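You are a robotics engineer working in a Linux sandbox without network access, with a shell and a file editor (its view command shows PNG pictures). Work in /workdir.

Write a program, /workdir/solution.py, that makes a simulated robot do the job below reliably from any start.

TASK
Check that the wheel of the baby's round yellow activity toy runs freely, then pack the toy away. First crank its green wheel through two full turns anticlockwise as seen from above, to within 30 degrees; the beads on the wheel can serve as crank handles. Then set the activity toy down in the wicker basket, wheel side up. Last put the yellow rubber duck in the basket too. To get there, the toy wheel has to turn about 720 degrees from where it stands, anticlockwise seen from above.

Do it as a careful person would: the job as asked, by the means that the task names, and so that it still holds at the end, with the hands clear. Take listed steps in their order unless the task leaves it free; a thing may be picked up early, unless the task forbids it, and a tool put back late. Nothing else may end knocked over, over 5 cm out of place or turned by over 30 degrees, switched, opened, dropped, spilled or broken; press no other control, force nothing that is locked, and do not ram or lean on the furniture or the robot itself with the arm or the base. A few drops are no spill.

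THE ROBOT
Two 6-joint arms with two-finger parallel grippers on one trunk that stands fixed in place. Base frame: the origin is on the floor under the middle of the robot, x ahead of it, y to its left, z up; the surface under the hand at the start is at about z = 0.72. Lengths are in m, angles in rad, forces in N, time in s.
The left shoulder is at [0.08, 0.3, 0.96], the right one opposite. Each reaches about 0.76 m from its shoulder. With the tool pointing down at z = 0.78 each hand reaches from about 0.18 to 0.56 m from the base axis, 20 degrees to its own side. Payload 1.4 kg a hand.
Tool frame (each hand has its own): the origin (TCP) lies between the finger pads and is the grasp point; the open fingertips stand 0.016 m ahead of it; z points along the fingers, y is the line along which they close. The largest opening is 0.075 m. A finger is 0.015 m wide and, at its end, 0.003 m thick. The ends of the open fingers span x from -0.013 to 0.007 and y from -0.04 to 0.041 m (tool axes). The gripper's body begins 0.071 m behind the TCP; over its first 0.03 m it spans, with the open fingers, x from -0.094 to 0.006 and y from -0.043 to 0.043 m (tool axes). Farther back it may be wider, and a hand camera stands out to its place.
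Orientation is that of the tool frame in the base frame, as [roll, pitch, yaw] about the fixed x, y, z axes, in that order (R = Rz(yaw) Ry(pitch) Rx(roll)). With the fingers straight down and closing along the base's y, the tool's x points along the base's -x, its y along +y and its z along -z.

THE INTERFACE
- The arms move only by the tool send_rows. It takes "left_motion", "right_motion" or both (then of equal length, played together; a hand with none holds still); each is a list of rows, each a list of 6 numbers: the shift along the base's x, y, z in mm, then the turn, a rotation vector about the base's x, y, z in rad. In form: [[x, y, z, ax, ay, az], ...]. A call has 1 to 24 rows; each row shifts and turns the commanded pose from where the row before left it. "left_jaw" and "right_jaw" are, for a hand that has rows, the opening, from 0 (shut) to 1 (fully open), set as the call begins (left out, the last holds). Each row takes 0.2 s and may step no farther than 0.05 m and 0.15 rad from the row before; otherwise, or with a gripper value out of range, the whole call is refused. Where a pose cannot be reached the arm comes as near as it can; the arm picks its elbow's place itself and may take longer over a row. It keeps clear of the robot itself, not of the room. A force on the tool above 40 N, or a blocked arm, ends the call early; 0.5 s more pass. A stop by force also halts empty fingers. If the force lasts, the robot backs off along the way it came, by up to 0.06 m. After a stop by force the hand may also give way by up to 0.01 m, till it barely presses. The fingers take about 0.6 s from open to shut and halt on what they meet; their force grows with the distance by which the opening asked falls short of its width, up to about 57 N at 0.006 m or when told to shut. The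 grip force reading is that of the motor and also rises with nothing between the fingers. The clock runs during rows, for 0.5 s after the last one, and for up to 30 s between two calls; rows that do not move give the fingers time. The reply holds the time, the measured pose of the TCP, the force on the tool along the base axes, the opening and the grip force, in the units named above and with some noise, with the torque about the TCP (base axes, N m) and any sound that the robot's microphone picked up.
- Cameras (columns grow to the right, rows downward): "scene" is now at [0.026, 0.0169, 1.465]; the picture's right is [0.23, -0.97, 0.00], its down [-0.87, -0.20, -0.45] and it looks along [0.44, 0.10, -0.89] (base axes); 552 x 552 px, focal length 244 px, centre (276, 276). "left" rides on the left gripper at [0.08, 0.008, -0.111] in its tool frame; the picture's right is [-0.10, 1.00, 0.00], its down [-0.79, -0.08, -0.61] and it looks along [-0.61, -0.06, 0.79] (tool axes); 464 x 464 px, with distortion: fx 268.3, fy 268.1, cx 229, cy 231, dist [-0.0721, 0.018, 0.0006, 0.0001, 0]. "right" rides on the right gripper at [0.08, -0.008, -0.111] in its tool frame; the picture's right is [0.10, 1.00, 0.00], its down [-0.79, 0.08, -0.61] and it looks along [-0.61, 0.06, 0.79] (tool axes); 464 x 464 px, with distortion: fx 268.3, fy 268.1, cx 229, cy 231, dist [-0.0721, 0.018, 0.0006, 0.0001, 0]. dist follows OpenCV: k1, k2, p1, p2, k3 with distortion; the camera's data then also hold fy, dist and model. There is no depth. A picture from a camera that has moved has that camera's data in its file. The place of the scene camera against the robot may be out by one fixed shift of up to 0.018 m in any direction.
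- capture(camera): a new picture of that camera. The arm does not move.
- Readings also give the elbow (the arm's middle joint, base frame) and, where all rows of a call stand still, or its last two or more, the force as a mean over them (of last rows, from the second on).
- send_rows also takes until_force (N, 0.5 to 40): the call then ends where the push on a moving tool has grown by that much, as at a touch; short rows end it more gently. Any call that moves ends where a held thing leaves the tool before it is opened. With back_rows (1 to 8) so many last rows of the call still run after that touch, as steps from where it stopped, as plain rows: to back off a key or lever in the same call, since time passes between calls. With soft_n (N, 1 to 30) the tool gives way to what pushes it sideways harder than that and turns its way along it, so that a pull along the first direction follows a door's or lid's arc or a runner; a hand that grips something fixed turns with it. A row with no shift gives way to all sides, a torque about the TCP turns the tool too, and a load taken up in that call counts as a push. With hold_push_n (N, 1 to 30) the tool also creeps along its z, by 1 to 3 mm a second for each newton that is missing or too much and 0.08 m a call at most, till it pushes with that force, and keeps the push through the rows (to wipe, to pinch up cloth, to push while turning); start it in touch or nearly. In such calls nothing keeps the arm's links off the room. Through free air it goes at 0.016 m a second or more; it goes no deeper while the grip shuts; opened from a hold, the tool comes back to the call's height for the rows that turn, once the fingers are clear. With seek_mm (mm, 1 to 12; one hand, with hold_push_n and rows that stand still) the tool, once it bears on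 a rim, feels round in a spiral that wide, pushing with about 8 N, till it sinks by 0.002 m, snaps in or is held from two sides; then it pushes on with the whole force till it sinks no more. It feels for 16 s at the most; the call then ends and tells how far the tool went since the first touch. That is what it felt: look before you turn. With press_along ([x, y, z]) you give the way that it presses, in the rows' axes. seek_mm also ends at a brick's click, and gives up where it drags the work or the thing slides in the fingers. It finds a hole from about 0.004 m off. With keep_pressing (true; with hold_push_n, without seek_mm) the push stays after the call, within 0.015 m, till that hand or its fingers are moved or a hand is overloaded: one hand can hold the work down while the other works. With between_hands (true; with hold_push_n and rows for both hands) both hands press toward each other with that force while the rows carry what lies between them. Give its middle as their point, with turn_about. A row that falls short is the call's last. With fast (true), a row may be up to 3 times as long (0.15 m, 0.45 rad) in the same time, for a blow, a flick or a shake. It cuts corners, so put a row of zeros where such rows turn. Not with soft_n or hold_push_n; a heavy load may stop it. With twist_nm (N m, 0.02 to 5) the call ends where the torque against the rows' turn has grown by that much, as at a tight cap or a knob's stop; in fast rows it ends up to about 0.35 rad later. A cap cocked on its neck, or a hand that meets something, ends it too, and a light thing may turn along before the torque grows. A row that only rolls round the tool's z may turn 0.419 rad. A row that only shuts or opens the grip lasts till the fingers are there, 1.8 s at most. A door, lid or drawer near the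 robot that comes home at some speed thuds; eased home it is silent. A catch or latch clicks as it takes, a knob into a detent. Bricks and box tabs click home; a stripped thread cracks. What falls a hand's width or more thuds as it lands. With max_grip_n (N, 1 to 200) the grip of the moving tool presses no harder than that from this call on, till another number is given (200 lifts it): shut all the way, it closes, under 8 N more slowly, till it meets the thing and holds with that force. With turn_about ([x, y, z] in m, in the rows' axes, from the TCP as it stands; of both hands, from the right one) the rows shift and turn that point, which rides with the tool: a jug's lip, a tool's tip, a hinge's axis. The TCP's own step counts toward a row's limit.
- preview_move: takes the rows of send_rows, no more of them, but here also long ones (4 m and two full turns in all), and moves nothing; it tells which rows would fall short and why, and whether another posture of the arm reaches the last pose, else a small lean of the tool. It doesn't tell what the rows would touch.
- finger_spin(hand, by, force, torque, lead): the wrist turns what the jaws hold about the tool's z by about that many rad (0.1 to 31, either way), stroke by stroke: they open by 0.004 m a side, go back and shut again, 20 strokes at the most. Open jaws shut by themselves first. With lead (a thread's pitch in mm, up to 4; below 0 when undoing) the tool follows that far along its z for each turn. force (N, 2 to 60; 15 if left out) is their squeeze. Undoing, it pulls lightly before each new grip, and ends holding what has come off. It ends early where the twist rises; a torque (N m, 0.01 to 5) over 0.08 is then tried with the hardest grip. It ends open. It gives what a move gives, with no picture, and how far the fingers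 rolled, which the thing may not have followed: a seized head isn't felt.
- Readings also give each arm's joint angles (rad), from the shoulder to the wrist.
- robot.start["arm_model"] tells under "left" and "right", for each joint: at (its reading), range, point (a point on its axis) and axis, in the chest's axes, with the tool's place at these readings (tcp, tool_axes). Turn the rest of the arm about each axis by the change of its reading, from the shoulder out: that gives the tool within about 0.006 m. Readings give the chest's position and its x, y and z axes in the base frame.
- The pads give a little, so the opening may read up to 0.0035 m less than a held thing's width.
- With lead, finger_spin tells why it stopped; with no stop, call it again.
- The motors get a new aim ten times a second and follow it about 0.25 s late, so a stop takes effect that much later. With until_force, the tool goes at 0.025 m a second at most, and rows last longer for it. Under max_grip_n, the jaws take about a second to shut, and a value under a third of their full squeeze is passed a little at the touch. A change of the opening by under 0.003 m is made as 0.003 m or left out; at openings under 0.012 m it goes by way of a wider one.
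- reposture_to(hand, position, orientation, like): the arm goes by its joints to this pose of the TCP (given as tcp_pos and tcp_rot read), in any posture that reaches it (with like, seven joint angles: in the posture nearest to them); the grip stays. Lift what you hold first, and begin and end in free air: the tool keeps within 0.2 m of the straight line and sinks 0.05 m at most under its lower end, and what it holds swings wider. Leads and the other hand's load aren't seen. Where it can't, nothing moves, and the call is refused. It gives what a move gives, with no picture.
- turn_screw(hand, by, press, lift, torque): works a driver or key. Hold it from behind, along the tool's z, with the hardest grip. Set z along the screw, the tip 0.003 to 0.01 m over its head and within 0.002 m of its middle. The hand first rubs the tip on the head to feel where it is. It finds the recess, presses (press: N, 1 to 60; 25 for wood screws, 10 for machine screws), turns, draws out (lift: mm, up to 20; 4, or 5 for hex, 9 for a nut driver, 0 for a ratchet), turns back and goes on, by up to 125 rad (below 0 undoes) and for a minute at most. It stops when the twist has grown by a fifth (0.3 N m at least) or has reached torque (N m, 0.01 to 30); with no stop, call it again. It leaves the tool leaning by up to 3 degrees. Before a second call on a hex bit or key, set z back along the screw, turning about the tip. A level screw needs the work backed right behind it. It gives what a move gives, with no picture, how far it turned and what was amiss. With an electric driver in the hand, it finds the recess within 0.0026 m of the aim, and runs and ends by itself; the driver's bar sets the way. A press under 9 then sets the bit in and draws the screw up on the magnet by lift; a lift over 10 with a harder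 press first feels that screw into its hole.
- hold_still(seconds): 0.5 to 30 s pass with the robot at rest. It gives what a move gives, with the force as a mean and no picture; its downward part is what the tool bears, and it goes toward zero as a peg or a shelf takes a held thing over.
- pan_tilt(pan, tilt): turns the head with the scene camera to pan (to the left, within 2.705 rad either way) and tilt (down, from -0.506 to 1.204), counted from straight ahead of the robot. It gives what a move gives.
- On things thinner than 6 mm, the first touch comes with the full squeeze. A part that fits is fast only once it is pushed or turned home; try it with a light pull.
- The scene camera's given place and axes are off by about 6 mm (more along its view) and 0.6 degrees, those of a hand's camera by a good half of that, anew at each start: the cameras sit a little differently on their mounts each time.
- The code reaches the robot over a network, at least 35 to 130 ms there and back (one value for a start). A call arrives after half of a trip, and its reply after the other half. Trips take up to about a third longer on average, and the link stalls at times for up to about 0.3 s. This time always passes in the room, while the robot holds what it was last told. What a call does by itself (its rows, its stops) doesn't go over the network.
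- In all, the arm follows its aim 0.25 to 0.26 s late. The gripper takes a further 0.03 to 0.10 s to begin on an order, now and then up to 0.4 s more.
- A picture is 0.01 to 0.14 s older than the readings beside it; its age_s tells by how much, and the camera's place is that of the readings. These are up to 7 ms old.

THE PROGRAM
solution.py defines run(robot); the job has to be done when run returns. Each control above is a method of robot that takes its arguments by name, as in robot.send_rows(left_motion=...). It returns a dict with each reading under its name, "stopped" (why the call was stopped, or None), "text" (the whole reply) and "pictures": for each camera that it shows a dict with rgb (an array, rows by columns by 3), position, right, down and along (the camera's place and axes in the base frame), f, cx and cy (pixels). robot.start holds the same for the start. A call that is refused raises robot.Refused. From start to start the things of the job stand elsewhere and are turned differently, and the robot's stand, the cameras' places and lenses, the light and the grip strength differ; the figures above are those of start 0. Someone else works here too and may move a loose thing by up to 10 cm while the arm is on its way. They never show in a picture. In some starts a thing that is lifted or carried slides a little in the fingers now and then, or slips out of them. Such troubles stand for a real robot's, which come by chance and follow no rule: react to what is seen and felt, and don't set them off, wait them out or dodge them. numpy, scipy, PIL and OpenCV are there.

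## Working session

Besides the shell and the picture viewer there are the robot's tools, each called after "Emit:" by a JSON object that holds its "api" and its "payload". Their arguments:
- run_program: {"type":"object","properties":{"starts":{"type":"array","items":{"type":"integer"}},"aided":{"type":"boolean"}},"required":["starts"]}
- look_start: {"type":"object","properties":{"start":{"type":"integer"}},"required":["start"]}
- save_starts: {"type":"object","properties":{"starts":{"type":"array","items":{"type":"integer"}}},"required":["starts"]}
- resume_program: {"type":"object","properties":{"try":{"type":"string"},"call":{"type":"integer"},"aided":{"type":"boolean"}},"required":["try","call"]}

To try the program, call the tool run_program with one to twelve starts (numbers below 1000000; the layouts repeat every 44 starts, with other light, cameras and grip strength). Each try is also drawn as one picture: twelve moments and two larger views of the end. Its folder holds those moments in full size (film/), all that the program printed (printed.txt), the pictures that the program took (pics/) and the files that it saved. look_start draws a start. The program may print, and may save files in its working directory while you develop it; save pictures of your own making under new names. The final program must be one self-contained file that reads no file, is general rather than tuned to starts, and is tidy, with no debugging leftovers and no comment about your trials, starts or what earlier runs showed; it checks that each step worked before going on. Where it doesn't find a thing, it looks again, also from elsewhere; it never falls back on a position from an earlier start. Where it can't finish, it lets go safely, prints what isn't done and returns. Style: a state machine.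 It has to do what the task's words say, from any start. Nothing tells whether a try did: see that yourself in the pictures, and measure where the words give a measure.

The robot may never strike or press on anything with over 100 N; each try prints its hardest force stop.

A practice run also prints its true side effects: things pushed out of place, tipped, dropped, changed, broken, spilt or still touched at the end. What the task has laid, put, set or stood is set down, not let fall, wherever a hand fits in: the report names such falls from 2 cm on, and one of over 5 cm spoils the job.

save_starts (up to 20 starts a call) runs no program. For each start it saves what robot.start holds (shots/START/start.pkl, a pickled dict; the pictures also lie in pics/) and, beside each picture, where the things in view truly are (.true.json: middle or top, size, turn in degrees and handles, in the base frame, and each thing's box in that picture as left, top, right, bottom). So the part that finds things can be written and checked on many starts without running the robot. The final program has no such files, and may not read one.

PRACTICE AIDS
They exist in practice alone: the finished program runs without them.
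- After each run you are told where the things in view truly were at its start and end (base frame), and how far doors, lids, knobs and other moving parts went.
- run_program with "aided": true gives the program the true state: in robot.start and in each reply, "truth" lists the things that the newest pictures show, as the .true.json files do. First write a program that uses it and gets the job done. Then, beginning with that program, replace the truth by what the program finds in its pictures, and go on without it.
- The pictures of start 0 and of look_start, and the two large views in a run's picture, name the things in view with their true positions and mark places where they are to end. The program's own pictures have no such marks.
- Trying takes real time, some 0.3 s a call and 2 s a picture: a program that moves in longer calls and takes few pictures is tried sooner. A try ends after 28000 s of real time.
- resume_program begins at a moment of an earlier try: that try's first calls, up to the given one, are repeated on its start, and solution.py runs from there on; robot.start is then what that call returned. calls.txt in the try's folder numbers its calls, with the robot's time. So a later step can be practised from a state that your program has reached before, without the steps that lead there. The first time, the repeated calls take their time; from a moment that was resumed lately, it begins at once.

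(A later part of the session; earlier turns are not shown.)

```bash
cd /workdir; ls; wc -l src/*.py solution.py; cat build.sh; ls runs 2>/dev/null | tail -20
```

```text
build.sh
dev
pics
runs
shots
solution.py
src
start0
view
    68 src/00_head.py
    89 src/10_geometry.py
   150 src/20_view.py
   139 src/30_toy.py
   150 src/35_duck.py
    96 src/40_basket.py
   194 src/50_things.py
   197 src/60_arm.py
   209 src/70_plan.py
   382 src/80_job.py
  1758 solution.py
  3432 total
#!/bin/bash
cd /workdir; cat src/*.py > solution.py; [ "$1" = dev ] && cat dev/trace.py >> solution.py; python3 -c "import ast;ast.parse(open('solution.py').read())"; wc -l solution.py
022_start93
022_start94
022_start95
022_start96
022_start97
022_start98
022_start99
023_start102
024_start102
024_start105
024_start106
024_start107
024_start108
024_start109
024_start110
024_start111
024_start112
024_start113
024_start114
024_start115
```

```bash
cd /workdir; cat src/80_job.py
```

```text
# ---------------------------------------------------------------- the job

class Job:
    """The state machine. Each state is a method that returns the next state, or None when there is nothing left."""

    def __init__(self, robot):
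        self.robot, self.room = robot, Room()
        self.toy, self.duck = self.room.toy, self.room.duck
        self.arms = [Arm(robot, "left"), Arm(robot, "right")]
        self.overview, self.scene_shift = None, None
        self.dial, self.turned = 0.0, None
        self.plan, self.tried = None, None
        self.setbacks = 0

    def run(self):
        state = self.survey
        for _ in range(MAX_STEPS):
            try:
                state = state()
            except (Setback, self.robot.Refused) as trouble:
                print("Setback:", trouble)
                self.setbacks += 1
                if state in (self.approach, self.grip, self.crank):
                    self.plan.thing.failed_grips.append((self.plan.arm, self.tried))
                state = self.recover if self.setbacks <= MAX_SETBACKS else self.give_up
            if state is None:
                return
        self.give_up()

    # ------------------------------------------------------------ states

    def survey(self):
        """With both arms out of the way, see from the head where everything is."""
        for arm in self.arms:
            self.park(arm)
        self.overview = self.scene()
        if not self.note_basket(self.overview):
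            return self.find_basket
        if self.scene_shift is None:
            return self.calibrate
        self.note_from_afar(self.overview)
        self.room.map_clutter(self.overview)
        return self.decide

    def find_basket(self):
        pan, tilt = self.robot.start["head pan, tilt"]
        for more_pan, more_tilt in ((0, -0.25), (0.6, 0), (-0.6, 0), (1.2, 0), (-1.2, 0)):
            self.robot.pan_tilt(pan=pan + more_pan, tilt=tilt + more_tilt)
            if self.note_basket(self.scene()):
                return self.survey
        raise Setback("the basket is nowhere to be seen")

    def calibrate(self):
        """Look at the basket with a hand and with the head, to learn how far each is off."""
        arm = self.nearest_arm(self.room.basket.p)
        self.travel(arm, self.lookout(arm, self.room.basket.p, 0.1))
        by_head = see_basket(self.scene(), self.room.basket)
        by_hand = by_head and see_basket_near(arm.look(), by_head.pose)
        self.scene_shift = np.zeros(3)
        if by_hand:
            self.room.move_basket(arm.level_by(by_hand.pose))
            self.scene_shift = self.room.basket.p - by_head.pose.p
        return self.survey

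    def decide(self):
        """Choose the next thing to do, in the order of the task."""
        room, toy, duck = self.room, self.toy, self.duck
        room.note_footprints()
        if toy.pose is None or (room.packed(toy) and not toy.seen_near):
            return self.search
        if abs(self.left_to_turn()) > np.radians(16 if room.packed(toy) else 9):
            self.plan = plan_cranking(room, self.arms, self.left_to_turn())
        elif not self.toy_packed():
            self.plan = plan_packing(room, self.arms, toy)
        elif duck.pose is None:
            return self.search
        elif not room.packed(duck):
            self.plan = plan_packing(room, self.arms, duck if room.has_room_for(duck) else toy)
        else:
            return self.verify
        if np.isfinite(self.plan.cost):
            return self.approach
        if not self.plan.thing.seen_near:
            return self.search
        raise Setback(f"no arm can get at the {self.plan.thing.name}")

    def search(self):
        """Look for a thing with the hand cameras: where it seemed to be, in the basket, then all over the table."""
        thing = self.duck if self.toy.seen_near else self.toy
        places = ([thing.pose.p] if thing.pose else thing.missed_at[-1:]) + [self.room.basket.p]
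        stops = [(self.nearest_arm(place), place) for place in places]
        for arm in sorted(self.arms, key=lambda arm: arm is not stops[-1][0]):
            bearings = np.sign(arm.base[1]) * np.array([-1.1, -0.6, 0.0, 0.6, 1.2])
            stops += [(arm, arm.base + yawed(bearing) @ [0.37, 0, 0]) for bearing in bearings]
        for arm, place in stops:
            self.travel(arm, self.lookout(arm, place, 0.1))
            if self.sight(arm, thing, arm.look()):
                self.room.map_clutter(self.overview)
                return self.decide
        thing.lose()
        self.setbacks += MAX_SETBACKS // 4
        raise Setback(f"the {thing.name} is nowhere to be seen")

    def approach(self):
        """Stop short of the grip and make sure that the thing is still where it was."""
        arm, thing = self.plan.arm, self.plan.thing
        self.tried = self.plan.grip()
        self.travel(arm, self.tried.backed(HOVER))
        arm.take_aim()
        arm.set_jaws(thing.opening)
        skew = arm.skew
        if self.track(arm, thing) > 0.01 or np.linalg.norm(arm.skew - skew) > 0.03:
            return self.decide
        return self.grip

    def grip(self):
        """Bring the fingers round the thing under the eye of the hand camera, and close them."""
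        arm, thing, plan = self.plan.arm, self.plan.thing, self.plan
        for back, leeway in ((0.025, 3), (0.006, 1.6), (0, 1), (0, 1), (0, 1.4), (0, 2)):
            arm.settle(plan.grip().backed(back), 0.7 * leeway * thing.tolerance)
            if self.track(arm, thing) > 0.008:
                self.withdraw(arm)
                return self.decide
            if not back and arm.tool.within(plan.grip(), leeway * thing.tolerance):
                break
        else:
            raise Setback(f"the fingers did not get round the {thing.name}")
        if thing is self.toy and self.turned is None:
            self.turned = 0.0
        arm.set_jaws(0.0, thing.squeeze)
        if not arm.holds(thing):
            raise Setback(f"the fingers missed the {thing.name}")
        return self.crank if plan.stroke else self.lift

    def crank(self):
        """Turn the wheel through one stroke, let go, and read how far it went."""
        arm, stroke = self.plan.arm, self.plan.stroke
        start, axle, centre = arm.tool.shifted(-CRANK_PRESS * UP), self.toy.pose.R[:, 2], self.toy.pinch()
        before = self.turned
        angles = np.linspace(0, stroke, int(abs(stroke) / 0.1) + 2)
        self.dial, self.turned = self.dial + 0.7 * stroke, self.turned + 0.7 * stroke
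        arm.send([arm.skewed(start.turned(angle * axle, centre), -1) for angle in angles])
        self.let_go(arm, self.toy)
        self.track(arm, self.toy)
        if abs(self.turned - before - stroke) > np.pi / 2:
            raise Setback("the wheel did not follow the hand")
        return self.survey if abs(self.left_to_turn()) < np.radians(9) else self.decide

    def lift(self):
        """Raise the thing off its support and see that it has come along."""
        arm, thing = self.plan.arm, self.plan.thing
        arm.load, arm.in_hand = thing, arm.tool.inverse() * thing.pose
        arm.nudge(0.045 * UP, step=0.008)
        sidestep = plan_sidestep(self.room, arm)
        if sidestep.any():
            arm.nudge(sidestep + 0.01 * UP, step=0.008)
        self.sight_load(arm)
        return self.carry_to_table if self.plan.stopovers else self.carry_to_basket

    def carry_to_table(self):
        arm = self.plan.arm
        goal = self.place_for(arm, *self.plan.stopovers)
        self.travel(arm, goal.shifted(0.035 * UP))
        self.sight_load(arm)
        arm.load.stopovers_made += 1
        self.lower(arm, self.place_for(arm, *self.plan.stopovers))
        return self.release

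    def carry_to_basket(self):
        """Hold the thing over its place in the basket, check the wheel and the basket once more, and lower it."""
        arm, room, basket_seen = self.plan.arm, self.room, False
        for _ in range(5):
            goal = self.place_for(arm, room.basket_spots(arm.load), 0.0)
            above = raised(room, arm, arm.stance(goal), goal.p[2] + BASKET_HEIGHT + 0.025, may_draw_in=False)
            self.travel(arm, Pose(*arm.unfold(above)))
            self.sight_load(arm)
            if abs(self.left_to_turn()) > np.radians(24) and arm.load.stopovers_made < 3:
                self.plan.stopovers = room.table_spots(arm.load)
                return self.carry_to_table
            if not self.note_basket(self.scene()) and not basket_seen:
                self.park(arm)
                basket_seen = self.note_basket(self.scene())
                continue
            revised = self.place_for(arm, room.basket_spots(arm.load), 0.0)
            if np.linalg.norm((revised.p - goal.p)[:2]) < 0.02 and goal.apart(revised)[1] < 0.2:
                self.lower(arm, revised)
                return self.release
        raise Setback("the basket's place is unclear")

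    def release(self):
        arm, thing = self.plan.arm, self.plan.arm.load
        self.let_go(arm, thing)
        thing.seen_near = self.sight(arm, thing, arm.look())
        return self.survey

    def verify(self):
        """Look into the basket: the toy lies level with its wheel at the goal, and the duck is there too."""
        arm, unseen = self.nearest_arm(self.room.basket.p), [self.toy, self.duck]
        for target, short in ((self.room.basket.p, 0.08), (self.toy.pose.p, 0.03), (self.duck.pose.p, 0.03)):
            if unseen:
                self.travel(arm, self.lookout(arm, target, short))
                view = arm.look()
                unseen = [thing for thing in unseen if not self.sight(arm, thing, view)]
        for thing in unseen:
            thing.lose()
        return self.survey if self.undone() else self.finish

    def finish(self):
        for arm in self.arms:
            self.park(arm)
        print(f"Done: the wheel turned {np.degrees(self.turned):.0f} degrees; the toy and the duck are in the basket.")

    def recover(self):
        """Put down what is still held, get the hands clear and look again."""
        for arm in self.arms:
            if arm.load:
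                self.put_back(arm)
            if arm.gap < 0.06:
                arm.relax()
                arm.set_jaws(0.068)
            if arm.tool.p[2] < TABLE_Z + 0.1:
                self.withdraw(arm)
        return self.survey

    def give_up(self):
        for step in (self.recover, lambda: [self.park(arm) for arm in self.arms]):
            try:
                step()
            except (Setback, self.robot.Refused) as trouble:
                print("Setback:", trouble)
        print("Not done:", "; ".join(self.undone()) or "the last look into the basket")

    # ------------------------------------------------------------ how things stand

    def left_to_turn(self):
        return WHEEL_GOAL - (self.turned or 0.0)

    def toy_packed(self):
        return self.room.packed(self.toy) and self.toy.pose.lean < 0.17

    def undone(self):
        faults = (("turning the wheel twice round", abs(self.left_to_turn()) > np.radians(16)),
                  ("setting the toy down in the basket", not self.toy_packed()),
                  ("putting the duck in the basket", not self.room.packed(self.duck)))
        return [step for step, faulty in faults if faulty]

    # ------------------------------------------------------------ looking

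    def scene(self):
        view = View(self.robot.capture(camera="scene")["pictures"]["scene"])
        if self.scene_shift is not None:
            view.pose = view.pose.shifted(self.scene_shift)
        return view

    def note_basket(self, view):
        """Check the basket's place in the head's picture; a part of it can confirm that place, but not change it."""
        known = self.room.basket
        seen = see_basket(view, known)
        if seen is None:
            return False
        change = np.inf if known is None else max(np.linalg.norm((seen.pose.p - known.p)[:2]),
                                                  0.1 * abs(wrap(2 * (seen.pose.yaw - known.yaw))))
        if seen.quality < 0.3:
            return seen.quality > 0.15 and change < 0.012
        if change > 0.006:
            self.room.move_basket(seen.pose)
        return True

    def note_from_afar(self, view):
        """Take in the head's sightings of the toy and the duck, where they are news."""
        for thing in (self.toy, self.duck):
            if self.room.packed(thing):
                continue
            if thing is self.toy:
                seen = spot_toy(view, TABLE_Z)
            else:
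                seen = spot_duck(view, toy_cover(view, self.toy.pose))
            known = thing.missed_at + ([thing.pose.p] if thing.pose else [])
            if seen and all(np.linalg.norm((seen.pose.p - place)[:2]) > 0.025 for place in known):
                thing.pose, thing.seen_near = seen.pose, False

    def sight(self, arm, thing, view):
        """Update a thing from a hand camera's picture; False if it does not show there."""
        held = thing is arm.load
        floor = thing.pinch()[2] - thing.pinch_height() if held else TABLE_Z + BASKET_FLOOR * self.room.packed(thing)
        if thing is self.toy:
            seen = see_toy(view, floor, thing.pose and (thing.pose, self.dial))
        else:
            seen = see_duck(view, floor, toy_cover(view, self.toy.pose), thing.pose)
        if seen is None:
            return False
        thing.pose, thing.seen_near = seen.pose, True
        if thing is self.toy:
            if self.turned is not None:
                self.turned += wrap(seen.dial - self.dial)
            self.dial = seen.dial
            if not held and seen.quality > 0.55:
                thing.pose = arm.level_by(seen.pose)
        else:
            if seen.pose.lean < 0.2:
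                thing.pose = seen.pose.turned(righting(seen.pose.R[:, 2]), thing.pinch())
            thing.top_side = thing.pose.R[2]
        return True

    def track(self, arm, thing):
        """Look at a thing near the hand; returns how far it is from where it was believed to be."""
        before = arm.tool.local(thing.pinch())
        if not self.sight(arm, thing, arm.look()) and not self.sight(arm, thing, arm.look()):
            thing.missed_at.append(thing.pose.p)
            thing.lose()
            raise Setback(f"the {thing.name} is not in view")
        return np.linalg.norm(arm.tool.local(thing.pinch()) - before)

    def sight_load(self, arm):
        """See how the toy hangs in the fingers now, since it swivels on its wheel; the duck sits as it was gripped."""
        if arm.load is self.toy and self.sight(arm, self.toy, arm.look()):
            arm.in_hand = arm.tool.inverse() * self.toy.pose

    # ------------------------------------------------------------ moving

    def nearest_arm(self, place):
        return min(self.arms, key=lambda arm: np.linalg.norm(arm.base - place))

    def lookout(self, arm, target, short):
        """A high pose whose camera looks down on a target from a little short of it."""
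        reach = np.clip(np.hypot(*(target - arm.base)[:2]) - short, 0.22, 0.42)
        return Pose(*arm.unfold(raised(self.room, arm, np.array([arm.bearing(target), reach, 0, 0, 0, 0]), 0.98)))

    def park(self, arm):
        rest = Pose(*arm.unfold([1.2 * np.sign(arm.base[1]), 0.27, 0.99, 0, 0, 0]))
        if arm.tool.apart(rest)[0] > 0.04:
            arm.follow(plan_route(self.room, arm, rest))

    def travel(self, arm, goal):
        for other in self.arms:
            if other is not arm:
                self.park(other)
        arm.follow(plan_route(self.room, arm, goal))

    def place_for(self, arm, spots, extra):
        goal = plan_place(self.room, arm, spots, extra)
        if goal is None:
            raise Setback(f"there is no room for the {arm.load.name} within reach")
        return goal

    def lower(self, arm, goal):
        """Lower the load until its support takes it over, which shows in the hand's ceasing to follow its aim."""
        near, start = goal.shifted(0.018 * UP), arm.stance(arm.tool)
        stances = arm.along([start, arm.stance(near)], 0.012, 0.06)
        for stretch in np.array_split(stances, (len(stances) + 1) // 2):
            arm.follow(stretch)
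            if arm.trail > 0.016:
                arm.nudge(0.05 * UP)
                raise Setback(f"the {arm.load.name} caught on something")
        arm.nudge(np.r_[(near.p - arm.tool.p)[:2], -0.003], rotvec(near.R @ arm.tool.R.T))
        free_trail = max(arm.trail, 0.003)
        for _ in range(16):
            arm.nudge(-0.004 * UP)
            if arm.trail > free_trail + 0.007:
                return
        raise Setback(f"nothing took the weight of the {arm.load.name}")

    def put_back(self, arm):
        """Set the load down on the table, near where it was taken from."""
        spots, extra = self.room.table_spots(arm.load)
        goal = self.place_for(arm, spots, extra + 20 * np.linalg.norm(spots - self.tried.p, axis=1))
        self.travel(arm, goal.shifted(0.035 * UP))
        self.lower(arm, goal)
        self.let_go(arm, arm.load)

    def let_go(self, arm, thing):
        arm.relax()
        arm.load = None
        arm.set_jaws(max(min(thing.opening, arm.gap + 0.02), 0.06))
        self.withdraw(arm)

    def withdraw(self, arm):
        arm.glide(arm.tool.backed(HOVER), 0.015)


def run(robot):
    Job(robot).run()
```

```bash
cd /workdir; cat dev/tr.sh; dev/tr.sh 024_start106 0 600 | cut -c1-170 | head -150
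```

```text
#!/bin/bash
# tr.sh RUN from to
awk -v a=$2 -v b=$3 '/^\[/{n=$0; sub(/^\[ */,"",n); n=n+0} n>=a && n<=b' /workdir/runs/$1/trace.txt | grep -v "TEXT \['stopped\|^      basket (" | sed 's/  */ /g; s/\[ /[/g' | cut -c1-${4:-215}
[0 0.0] survey
 basket by head (array([0.421, 0.2 , 0.715]), 100.3, 0.63)
[5 7.7] calibrate
 basket by head (array([0.421, 0.199, 0.715]), 100.3, 0.51)
 #9 basket by hand (array([0.44 , 0.193, 0.721]), 99.3, 1.6, 0.5) was [0.421 0.199 0.715] None None
[9 12.4] survey
 basket by head (array([0.433, 0.195, 0.72 ]), 100.3, 0.63)
[12 17.4] decide
 plan left activity toy cost 6.8 yaw -105 tilt 16 stroke 110 stop False
[12 17.4] approach
 #19 toy q 0.91 at [0.262 -0.144 0.742] yaw 32 lean 0.0 in tool [-4.8 -4.9 82.4] miss [22.5 -1.3 63.9] turned 0.0 skew [1.3 2. ] gap 0.071 
[19 32.0] grip
 #27 toy q 0.81 at [0.26 -0.145 0.742] yaw 31 lean 0.0 in tool [-0. -1.1 44.3] miss [8.6 0.8 28.1] turned 0.0 skew [1.4 2. ] gap 0.071 
 #35 toy q 0.72 at [0.26 -0.146 0.743] yaw 31 lean 0.0 in tool [0.7 -0.6 21.9] miss [1.9 -0.3 6.7] turned 0.0 skew [1.3 2.1] gap 0.071 
 #39 toy q 0.70 at [0.259 -0.146 0.742] yaw 31 lean 0.0 in tool [1. 0.7 16. ] miss [-0.3 0.6 1.2] turned 0.0 skew [1.4 2.2] gap 0.071 
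 #47 toy q 0.68 at [0.26 -0.146 0.743] yaw 31 lean 0.0 in tool [0.7 -0.7 12.8] miss [-0.6 -0.8 -2. ] turned 0.0 skew [1.3 2.2] gap 0.071 
 #52 toy q 0.71 at [0.261 -0.146 0.743] yaw 32 lean 0.0 in tool [1.5 0.6 14.5] miss [-1.2 0.3 -0.2] turned 0.0 skew [1.4 2.1] gap 0.071 
[53 57.4] crank
 #58 toy q 0.87 at [0.262 -0.148 0.745] yaw 32 lean 0.0 in tool [0.2 -1.4 73.6] miss [-11.8 17.2 56.4] turned 108.4 skew [0.8 2.6] gap 0.071 
[58 65.5] decide
 plan left activity toy cost 7.5 yaw -104 tilt 16 stroke 110 stop False
[58 65.5] approach
 #63 toy q 0.92 at [0.263 -0.147 0.742] yaw 32 lean 0.0 in tool [3.5 -2.9 85.9] miss [15.4 0.9 69.4] turned 108.5 skew [1.3 2.1] gap 0.071 
[63 71.2] grip
 #67 toy q 0.76 at [0.262 -0.148 0.742] yaw 32 lean 0.0 in tool [-1.7 1.1 39.3] miss [8.6 2.6 22.8] turned 108.6 skew [1.4 2. ] gap 0.071 
 #74 toy q 0.71 at [0.262 -0.149 0.743] yaw 32 lean 0.0 in tool [-0.3 -2. 21. ] miss [2.8 -1.5 5.6] turned 109.0 skew [1.4 2.1] gap 0.071 
 #82 toy q 0.70 at [0.262 -0.149 0.742] yaw 32 lean 0.0 in tool [1.1 0.5 13.1] miss [-1.1 0.3 -1.7] turned 108.8 skew [1.4 2.1] gap 0.071 
 #86 toy q 0.71 at [0.262 -0.149 0.742] yaw 32 lean 0.0 in tool [0.8 -1.8 14.6] miss [-0. -1.8 -0.3] turned 108.9 skew [1.4 2.1] gap 0.071 
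[87 89.0] crank
 #92 toy q 0.85 at [0.263 -0.152 0.745] yaw 34 lean 0.0 in tool [2. -1.5 73.6] miss [-11.5 16.3 56.7] turned 216.9 skew [0.8 2.5] gap 0.071 
[92 97.1] decide
 plan left activity toy cost 7.1 yaw -104 tilt 16 stroke 110 stop False
[92 97.1] approach
 #97 toy q 0.91 at [0.264 -0.151 0.742] yaw 34 lean 0.0 in tool [2.8 -3.8 87.2] miss [16.4 0.2 70.5] turned 216.4 skew [1.2 2. ] gap 0.071 
[97 102.9] grip
 #101 toy q 0.78 at [0.262 -0.152 0.742] yaw 34 lean 0.0 in tool [-1.4 3.6 38.9] miss [8. 4.8 22.5] turned 216.4 skew [1.4 2. ] gap 0.071 
 #109 toy q 0.72 at [0.263 -0.152 0.743] yaw 34 lean 0.0 in tool [2.3 3. 19.4] miss [-0.9 2.9 4.7] turned 216.5 skew [1.4 2.1] gap 0.071 
 #117 toy q 0.67 at [0.262 -0.153 0.743] yaw 34 lean 0.0 in tool [-0.1 -0.2 13.2] miss [0.2 -0.1 -1.8] turned 216.6 skew [1.4 2.1] gap 0.071 
 #124 toy q 0.68 at [0.262 -0.153 0.742] yaw 34 lean 0.0 in tool [0.9 -0.7 15.6] miss [0. -0.7 0.7] turned 216.3 skew [1.4 2.1] gap 0.071 
[125 124.2] crank
 #130 toy q 0.84 at [0.263 -0.16 0.745] yaw 39 lean 0.0 in tool [-2.1 -1.3 76.5] miss [-13.7 20.3 58.4] turned 323.1 skew [0.9 2.6] gap 0.0714 
[130 132.3] decide
 plan left activity toy cost 7.0 yaw -104 tilt 16 stroke 110 stop False
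[130 132.3] approach
 #135 toy q 0.94 at [0.265 -0.159 0.743] yaw 39 lean 0.0 in tool [4.5 -3.7 85.8] miss [14.6 0.1 69.6] turned 323.2 skew [1.3 2.1] gap 0.0714 
[135 138.0] grip
 #142 toy q 0.81 at [0.263 -0.161 0.743] yaw 39 lean 0.0 in tool [-1.6 1.3 40. ] miss [8.8 2.7 23.4] turned 323.5 skew [1.4 2.2] gap 0.0714 
 #147 toy q 0.77 at [0.264 -0.16 0.742] yaw 39 lean 0.0 in tool [2.4 0.8 20.5] miss [-0.3 0.7 5.8] turned 323.2 skew [1.4 2.1] gap 0.0714 
 #149 toy q 0.71 at [0.264 -0.16 0.742] yaw 39 lean 0.0 in tool [0.7 0.2 15.3] miss [-0.1 0.1 0.4] turned 322.8 skew [1.5 2.2] gap 0.0714 
[150 149.8] crank
 #155 toy q 0.86 at [0.266 -0.165 0.745] yaw 40 lean 0.0 in tool [0.4 -0.8 75. ] miss [-12.2 18.1 57.6] turned 430.7 skew [0.8 2.5] gap 0.0706 
[155 157.9] decide
 plan left activity toy cost 7.2 yaw -94 tilt 16 stroke 100 stop False
[155 157.9] approach
 #160 toy q 0.93 at [0.267 -0.164 0.743] yaw 41 lean 0.0 in tool [3.8 -1.8 84.4] miss [14.2 4.7 67.9] turned 430.6 skew [1.2 2.2] gap 0.0706 
[160 163.5] grip
 #163 toy q 0.78 at [0.266 -0.166 0.743] yaw 41 lean 0.0 in tool [-2.3 1.3 40. ] miss [8.5 4.4 23.3] turned 430.7 skew [1.3 2.3] gap 0.0706 
 #171 toy q 0.71 at [0.266 -0.166 0.744] yaw 40 lean 0.0 in tool [0.9 2.3 18.4] miss [-0.1 2.2 3.4] turned 430.6 skew [1.3 2.3] gap 0.0706 
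 #179 toy q 0.69 at [0.266 -0.166 0.743] yaw 40 lean 0.0 in tool [-0.2 0.8 13.2] miss [-0. 0.9 -1.9] turned 430.3 skew [1.4 2.3] gap 0.0706 
 #185 toy q 0.69 at [0.266 -0.166 0.743] yaw 41 lean 0.0 in tool [1.3 -0. 14.6] miss [-0.7 -0.3 -0.1] turned 430.5 skew [1.4 2.4] gap 0.0706 
[186 182.9] crank
 #191 toy q 0.86 at [0.268 -0.171 0.745] yaw 46 lean 0.0 in tool [0.7 -1.5 72.6] miss [-11.6 17.4 55.2] turned 524.6 skew [0.8 2.5] gap 0.071 
[191 190.6] decide
 plan right activity toy cost 7.0 yaw -92 tilt 0 stroke 0 stop True
[191 190.6] approach
 #199 toy q 0.95 at [0.273 -0.165 0.734] yaw 42 lean 0.0 in tool [3.6 5. 87.5] miss [-5.1 -6.4 75. ] turned 524.3 skew [-2.2 -2. ] gap 0.071 
[199 206.1] decide
 plan left activity toy cost 7.2 yaw -105 tilt 8 stroke 120 stop False
[199 206.1] approach
 #208 toy q 0.95 at [0.268 -0.172 0.743] yaw 46 lean 0.0 in tool [-7.1 9.7 75.2] miss [11.7 12.7 59.4] turned 524.7 skew [1.3 2.2] gap 0.071 
[208 223.6] decide
 plan right activity toy cost 7.0 yaw -92 tilt 0 stroke 0 stop True
[208 223.6] approach
 #217 toy q 0.97 at [0.273 -0.164 0.734] yaw 42 lean 0.0 in tool [1.4 2.3 88.2] miss [-1.5 -5.1 75.8] turned 524.3 skew [-2.2 -2.1] gap 0.071 
[217 241.9] decide
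 plan left activity toy cost 7.5 yaw -85 tilt 16 stroke 90 stop False
[217 241.9] approach
 #225 toy q 0.83 at [0.268 -0.171 0.743] yaw 46 lean 0.0 in tool [-8.9 3.4 71.8] miss [19.6 15.7 52. ] turned 525.2 skew [1.3 2.4] gap 0.071 
[225 258.1] decide
 plan right activity toy cost 7.0 yaw -92 tilt 0 stroke 0 stop True
[225 258.1] approach
 #233 toy q 0.97 at [0.273 -0.165 0.734] yaw 42 lean 0.0 in tool [0.9 4.8 87.3] miss [-3.1 -5.7 74.8] turned 524.4 skew [-2.2 -2.1] gap 0.071 
[233 275.1] decide
 plan left activity toy cost 7.3 yaw -105 tilt 8 stroke 120 stop False
[233 275.1] approach
 #242 toy q 0.95 at [0.268 -0.171 0.743] yaw 46 lean 0.0 in tool [-3.5 7.9 76.3] miss [9.4 10.1 60.9] turned 524.8 skew [1.3 2.2] gap 0.071 
[242 292.4] decide
 plan right activity toy cost 7.0 yaw -92 tilt 0 stroke 0 stop True
[242 292.4] approach
 #251 toy q 0.97 at [0.273 -0.164 0.734] yaw 42 lean 0.0 in tool [1.7 5.6 87. ] miss [-3.6 -6.9 74.6] turned 524.4 skew [-2.2 -2.1] gap 0.071 
[251 310.9] decide
 plan left activity toy cost 7.4 yaw -105 tilt 8 stroke 120 stop False
[251 310.9] approach
 #260 toy q 0.94 at [0.268 -0.172 0.743] yaw 46 lean 0.0 in tool [-5.9 4.1 73.6] miss [12.1 6.8 58. ] turned 524.8 skew [1.3 2.1] gap 0.071 
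[260 328.2] decide
 plan right activity toy cost 7.0 yaw -92 tilt 0 stroke 0 stop True
[260 328.2] approach
 #269 toy q 0.96 at [0.272 -0.165 0.734] yaw 42 lean 0.0 in tool [-2.3 5.2 85.2] miss [-4.5 -2.9 72.8] turned 524.3 skew [-2.2 -2.1] gap 0.071 
[269 346.6] decide
 plan right activity toy cost 5.8 yaw -92 tilt 0 stroke 0 stop True
[269 346.6] approach
 #274 toy q 0.95 at [0.272 -0.164 0.734] yaw 42 lean 0.0 in tool [-1.3 0.4 78.9] miss [-0.3 -1.4 66.5] turned 524.3 skew [-2.2 -2.1] gap 0.071 
[274 350.2] grip
 #277 toy q 0.85 at [0.271 -0.164 0.735] yaw 42 lean 0.0 in tool [-2.4 0.6 35.4] miss [-0.6 -0.2 23. ] turned 524.1 skew [-2. -2.1] gap 0.071 
 #279 toy q 0.78 at [0.271 -0.164 0.735] yaw 42 lean 0.0 in tool [-3.1 -1. 19.1] miss [0.4 1.5 6.7] turned 524.4 skew [-1.9 -2. ] gap 0.071 
 #281 toy q 0.75 at [0.272 -0.165 0.735] yaw 42 lean 0.0 in tool [-3.1 -0.9 12.3] miss [0.2 1.5 -0.1] turned 524.4 skew [-2.1 -2.1] gap 0.071 
[282 356.3] lift
 #284 toy q 0.74 at [0.265 -0.169 0.772] yaw 42 lean 1.3 in tool [-3. -0.2 12. ] turned 524.3 skew [-2.1 -2.1] gap 0.0562 
[284 358.0] carry_to_table
 #287 toy q 0.75 at [0.31 -0.146 0.77 ] yaw 42 lean 0.3 in tool [-3. -0.2 12. ] turned 524.3 skew [-2.1 -2.1] gap 0.0562 
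 lowered: miss [-1.6 0.5 -1.9] trail [0.1 -1.3 11.1] z [20.7 16.3 13.1 8.5 5.9 1.3 0. -0.1 -0.2] Fz [0.5, -0.4, 0.8, 0.2, 0.4, -0.1, 2.5, 7.3, 9.4]
[296 366.9] release
 #300 toy q 0.93 at [0.309 -0.143 0.735] yaw 42 lean 0.0 in tool [-3.6 6.5 72.5] miss [-6. -0.8 60.2] turned 524.2 skew [-2.2 -2. ] gap 0.071 
[300 370.3] survey
 basket by head (array([0.433, 0.195, 0.72 ]), 100.4, 0.63)
[303 374.3] decide
 plan right activity toy cost 3.5 yaw -92 tilt 0 stroke 180 stop False
[303 374.3] approach
 #308 toy q 0.96 at [0.31 -0.143 0.735] yaw 42 lean 0.0 in tool [-4.9 -1.4 81.2] miss [-0.8 2.4 67.8] turned 524.0 skew [-2.3 -2.1] gap 0.071 
[308 380.2] grip
 #311 toy q 0.84 at [0.31 -0.144 0.735] yaw 42 lean 0.0 in tool [-3.5 1.9 37. ] miss [-2.1 0.4 23.5] turned 524.1 skew [-2.1 -2. ] gap 0.071 
 #314 toy q 0.79 at [0.31 -0.144 0.735] yaw 42 lean 0.0 in tool [-2.1 2.2 18.7] miss [-1.8 -0.9 5.2] turned 524.1 skew [-2. -1.9] gap 0.071 
 #322 toy q 0.76 at [0.31 -0.144 0.735] yaw 42 lean 0.0 in tool [-1.3 2.3 12.7] miss [-1.5 -1.7 -0.8] turned 524.2 skew [-2.2 -1.9] gap 0.071 
[323 391.8] crank
 #329 toy q 0.98 at [0.316 -0.149 0.735] yaw 34 lean 0.0 in tool [-2.6 -5.8 72.7] miss [-2.7 -4.9 59.3] turned 710.2 skew [-2. -1.6] gap 0.071 
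[329 403.3] decide
 plan right activity toy cost 3.0 yaw -90 tilt 0 stroke 10 stop False
[329 403.3] approach
 #335 toy q 0.95 at [0.322 -0.144 0.735] yaw 34 lean 0.0 in tool [0.3 8.2 77.1] miss [-5.9 -5.7 63.6] turned 710.2 skew [-2.2 -2. ] gap 0.071 
[335 411.8] grip
 #338 toy q 0.83 at [0.321 -0.143 0.735] yaw 35 lean 0.0 in tool [-0.6 -0.3 37.4] miss [0.8 -1.2 23.9] turned 710.2 skew [-2.1 -2. ] gap 0.071 
 #341 toy q 0.81 at [0.321 -0.142 0.735] yaw 35 lean 0.0 in tool [-2.5 -0.4 18.7] miss [0.2 0.6 5.3] turned 709.9 skew [-2.1 -1.9] gap 0.071 
 #347 toy q 0.79 at [0.321 -0.143 0.735] yaw 34 lean 0.0 in tool [-3.6 -0.6 13.3] miss [-0.3 1.7 -0.2] turned 709.9 skew [-2.1 -2. ] gap 0.071 
[348 421.7] crank
 #353 toy q 0.92 at [0.322 -0.143 0.735] yaw 34 lean 0.0 in tool [-5.5 4.4 74.6] miss [-5.1 -0.2 61.1] turned 719.4 skew [-2.2 -2. ] gap 0.071 
[353 426.2] survey
 basket by head (array([0.433, 0.195, 0.72 ]), 100.4, 0.64)
[356 430.2] decide
 plan left activity toy cost 4.5 yaw 99 tilt 0 stroke 0 stop False
[356 430.2] approach
 #362 toy q 0.94 at [0.318 -0.15 0.741] yaw 37 lean 0.0 in tool [3.8 -5.6 74.8] miss [1.7 9.3 62.3] turned 719.6 skew [0.5 1.6] gap 0.071 
[362 441.9] grip
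 #365 toy q 0.87 at [0.317 -0.152 0.741] yaw 37 lean 0.0 in tool [-0.5 -0.2 36.2] miss [1.1 1. 23.8] turned 719.2 skew [0.5 1.6] gap 0.071 
 #373 toy q 0.81 at [0.318 -0.151 0.742] yaw 37 lean 0.0 in tool [-1.7 -2.7 13.1] miss [-1.4 2.1 0.7] turned 719.4 skew [0.5 1.7] gap 0.071 
 #380 toy q 0.80 at [0.318 -0.151 0.741] yaw 37 lean 0.0 in tool [-2.3 -0.6 13.8] miss [-0.6 0.2 1.4] turned 719.3 skew [0.5 1.6] gap 0.071 
 #388 toy q 0.77 at [0.318 -0.151 0.741] yaw 37 lean 0.0 in tool [-1.9 1.3 11.3] miss [0.9 -0.9 -1.1] turned 719.5 skew [0.5 1.5] gap 0.071 
 #390 toy q 0.77 at [0.318 -0.151 0.741] yaw 37 lean 0.0 in tool [-1.9 1.3 11.3] miss [0.9 -0.9 -1. ] turned 719.5 skew [0.6 1.5] gap 0.071 
[391 463.4] lift
 #393 toy q 0.71 at [0.312 -0.142 0.767] yaw 37 lean 2.6 in tool [-1.8 -0.2 11.3] turned 719.5 skew [0.6 1.5] gap 0.0562 
[393 465.2] carry_to_basket
```

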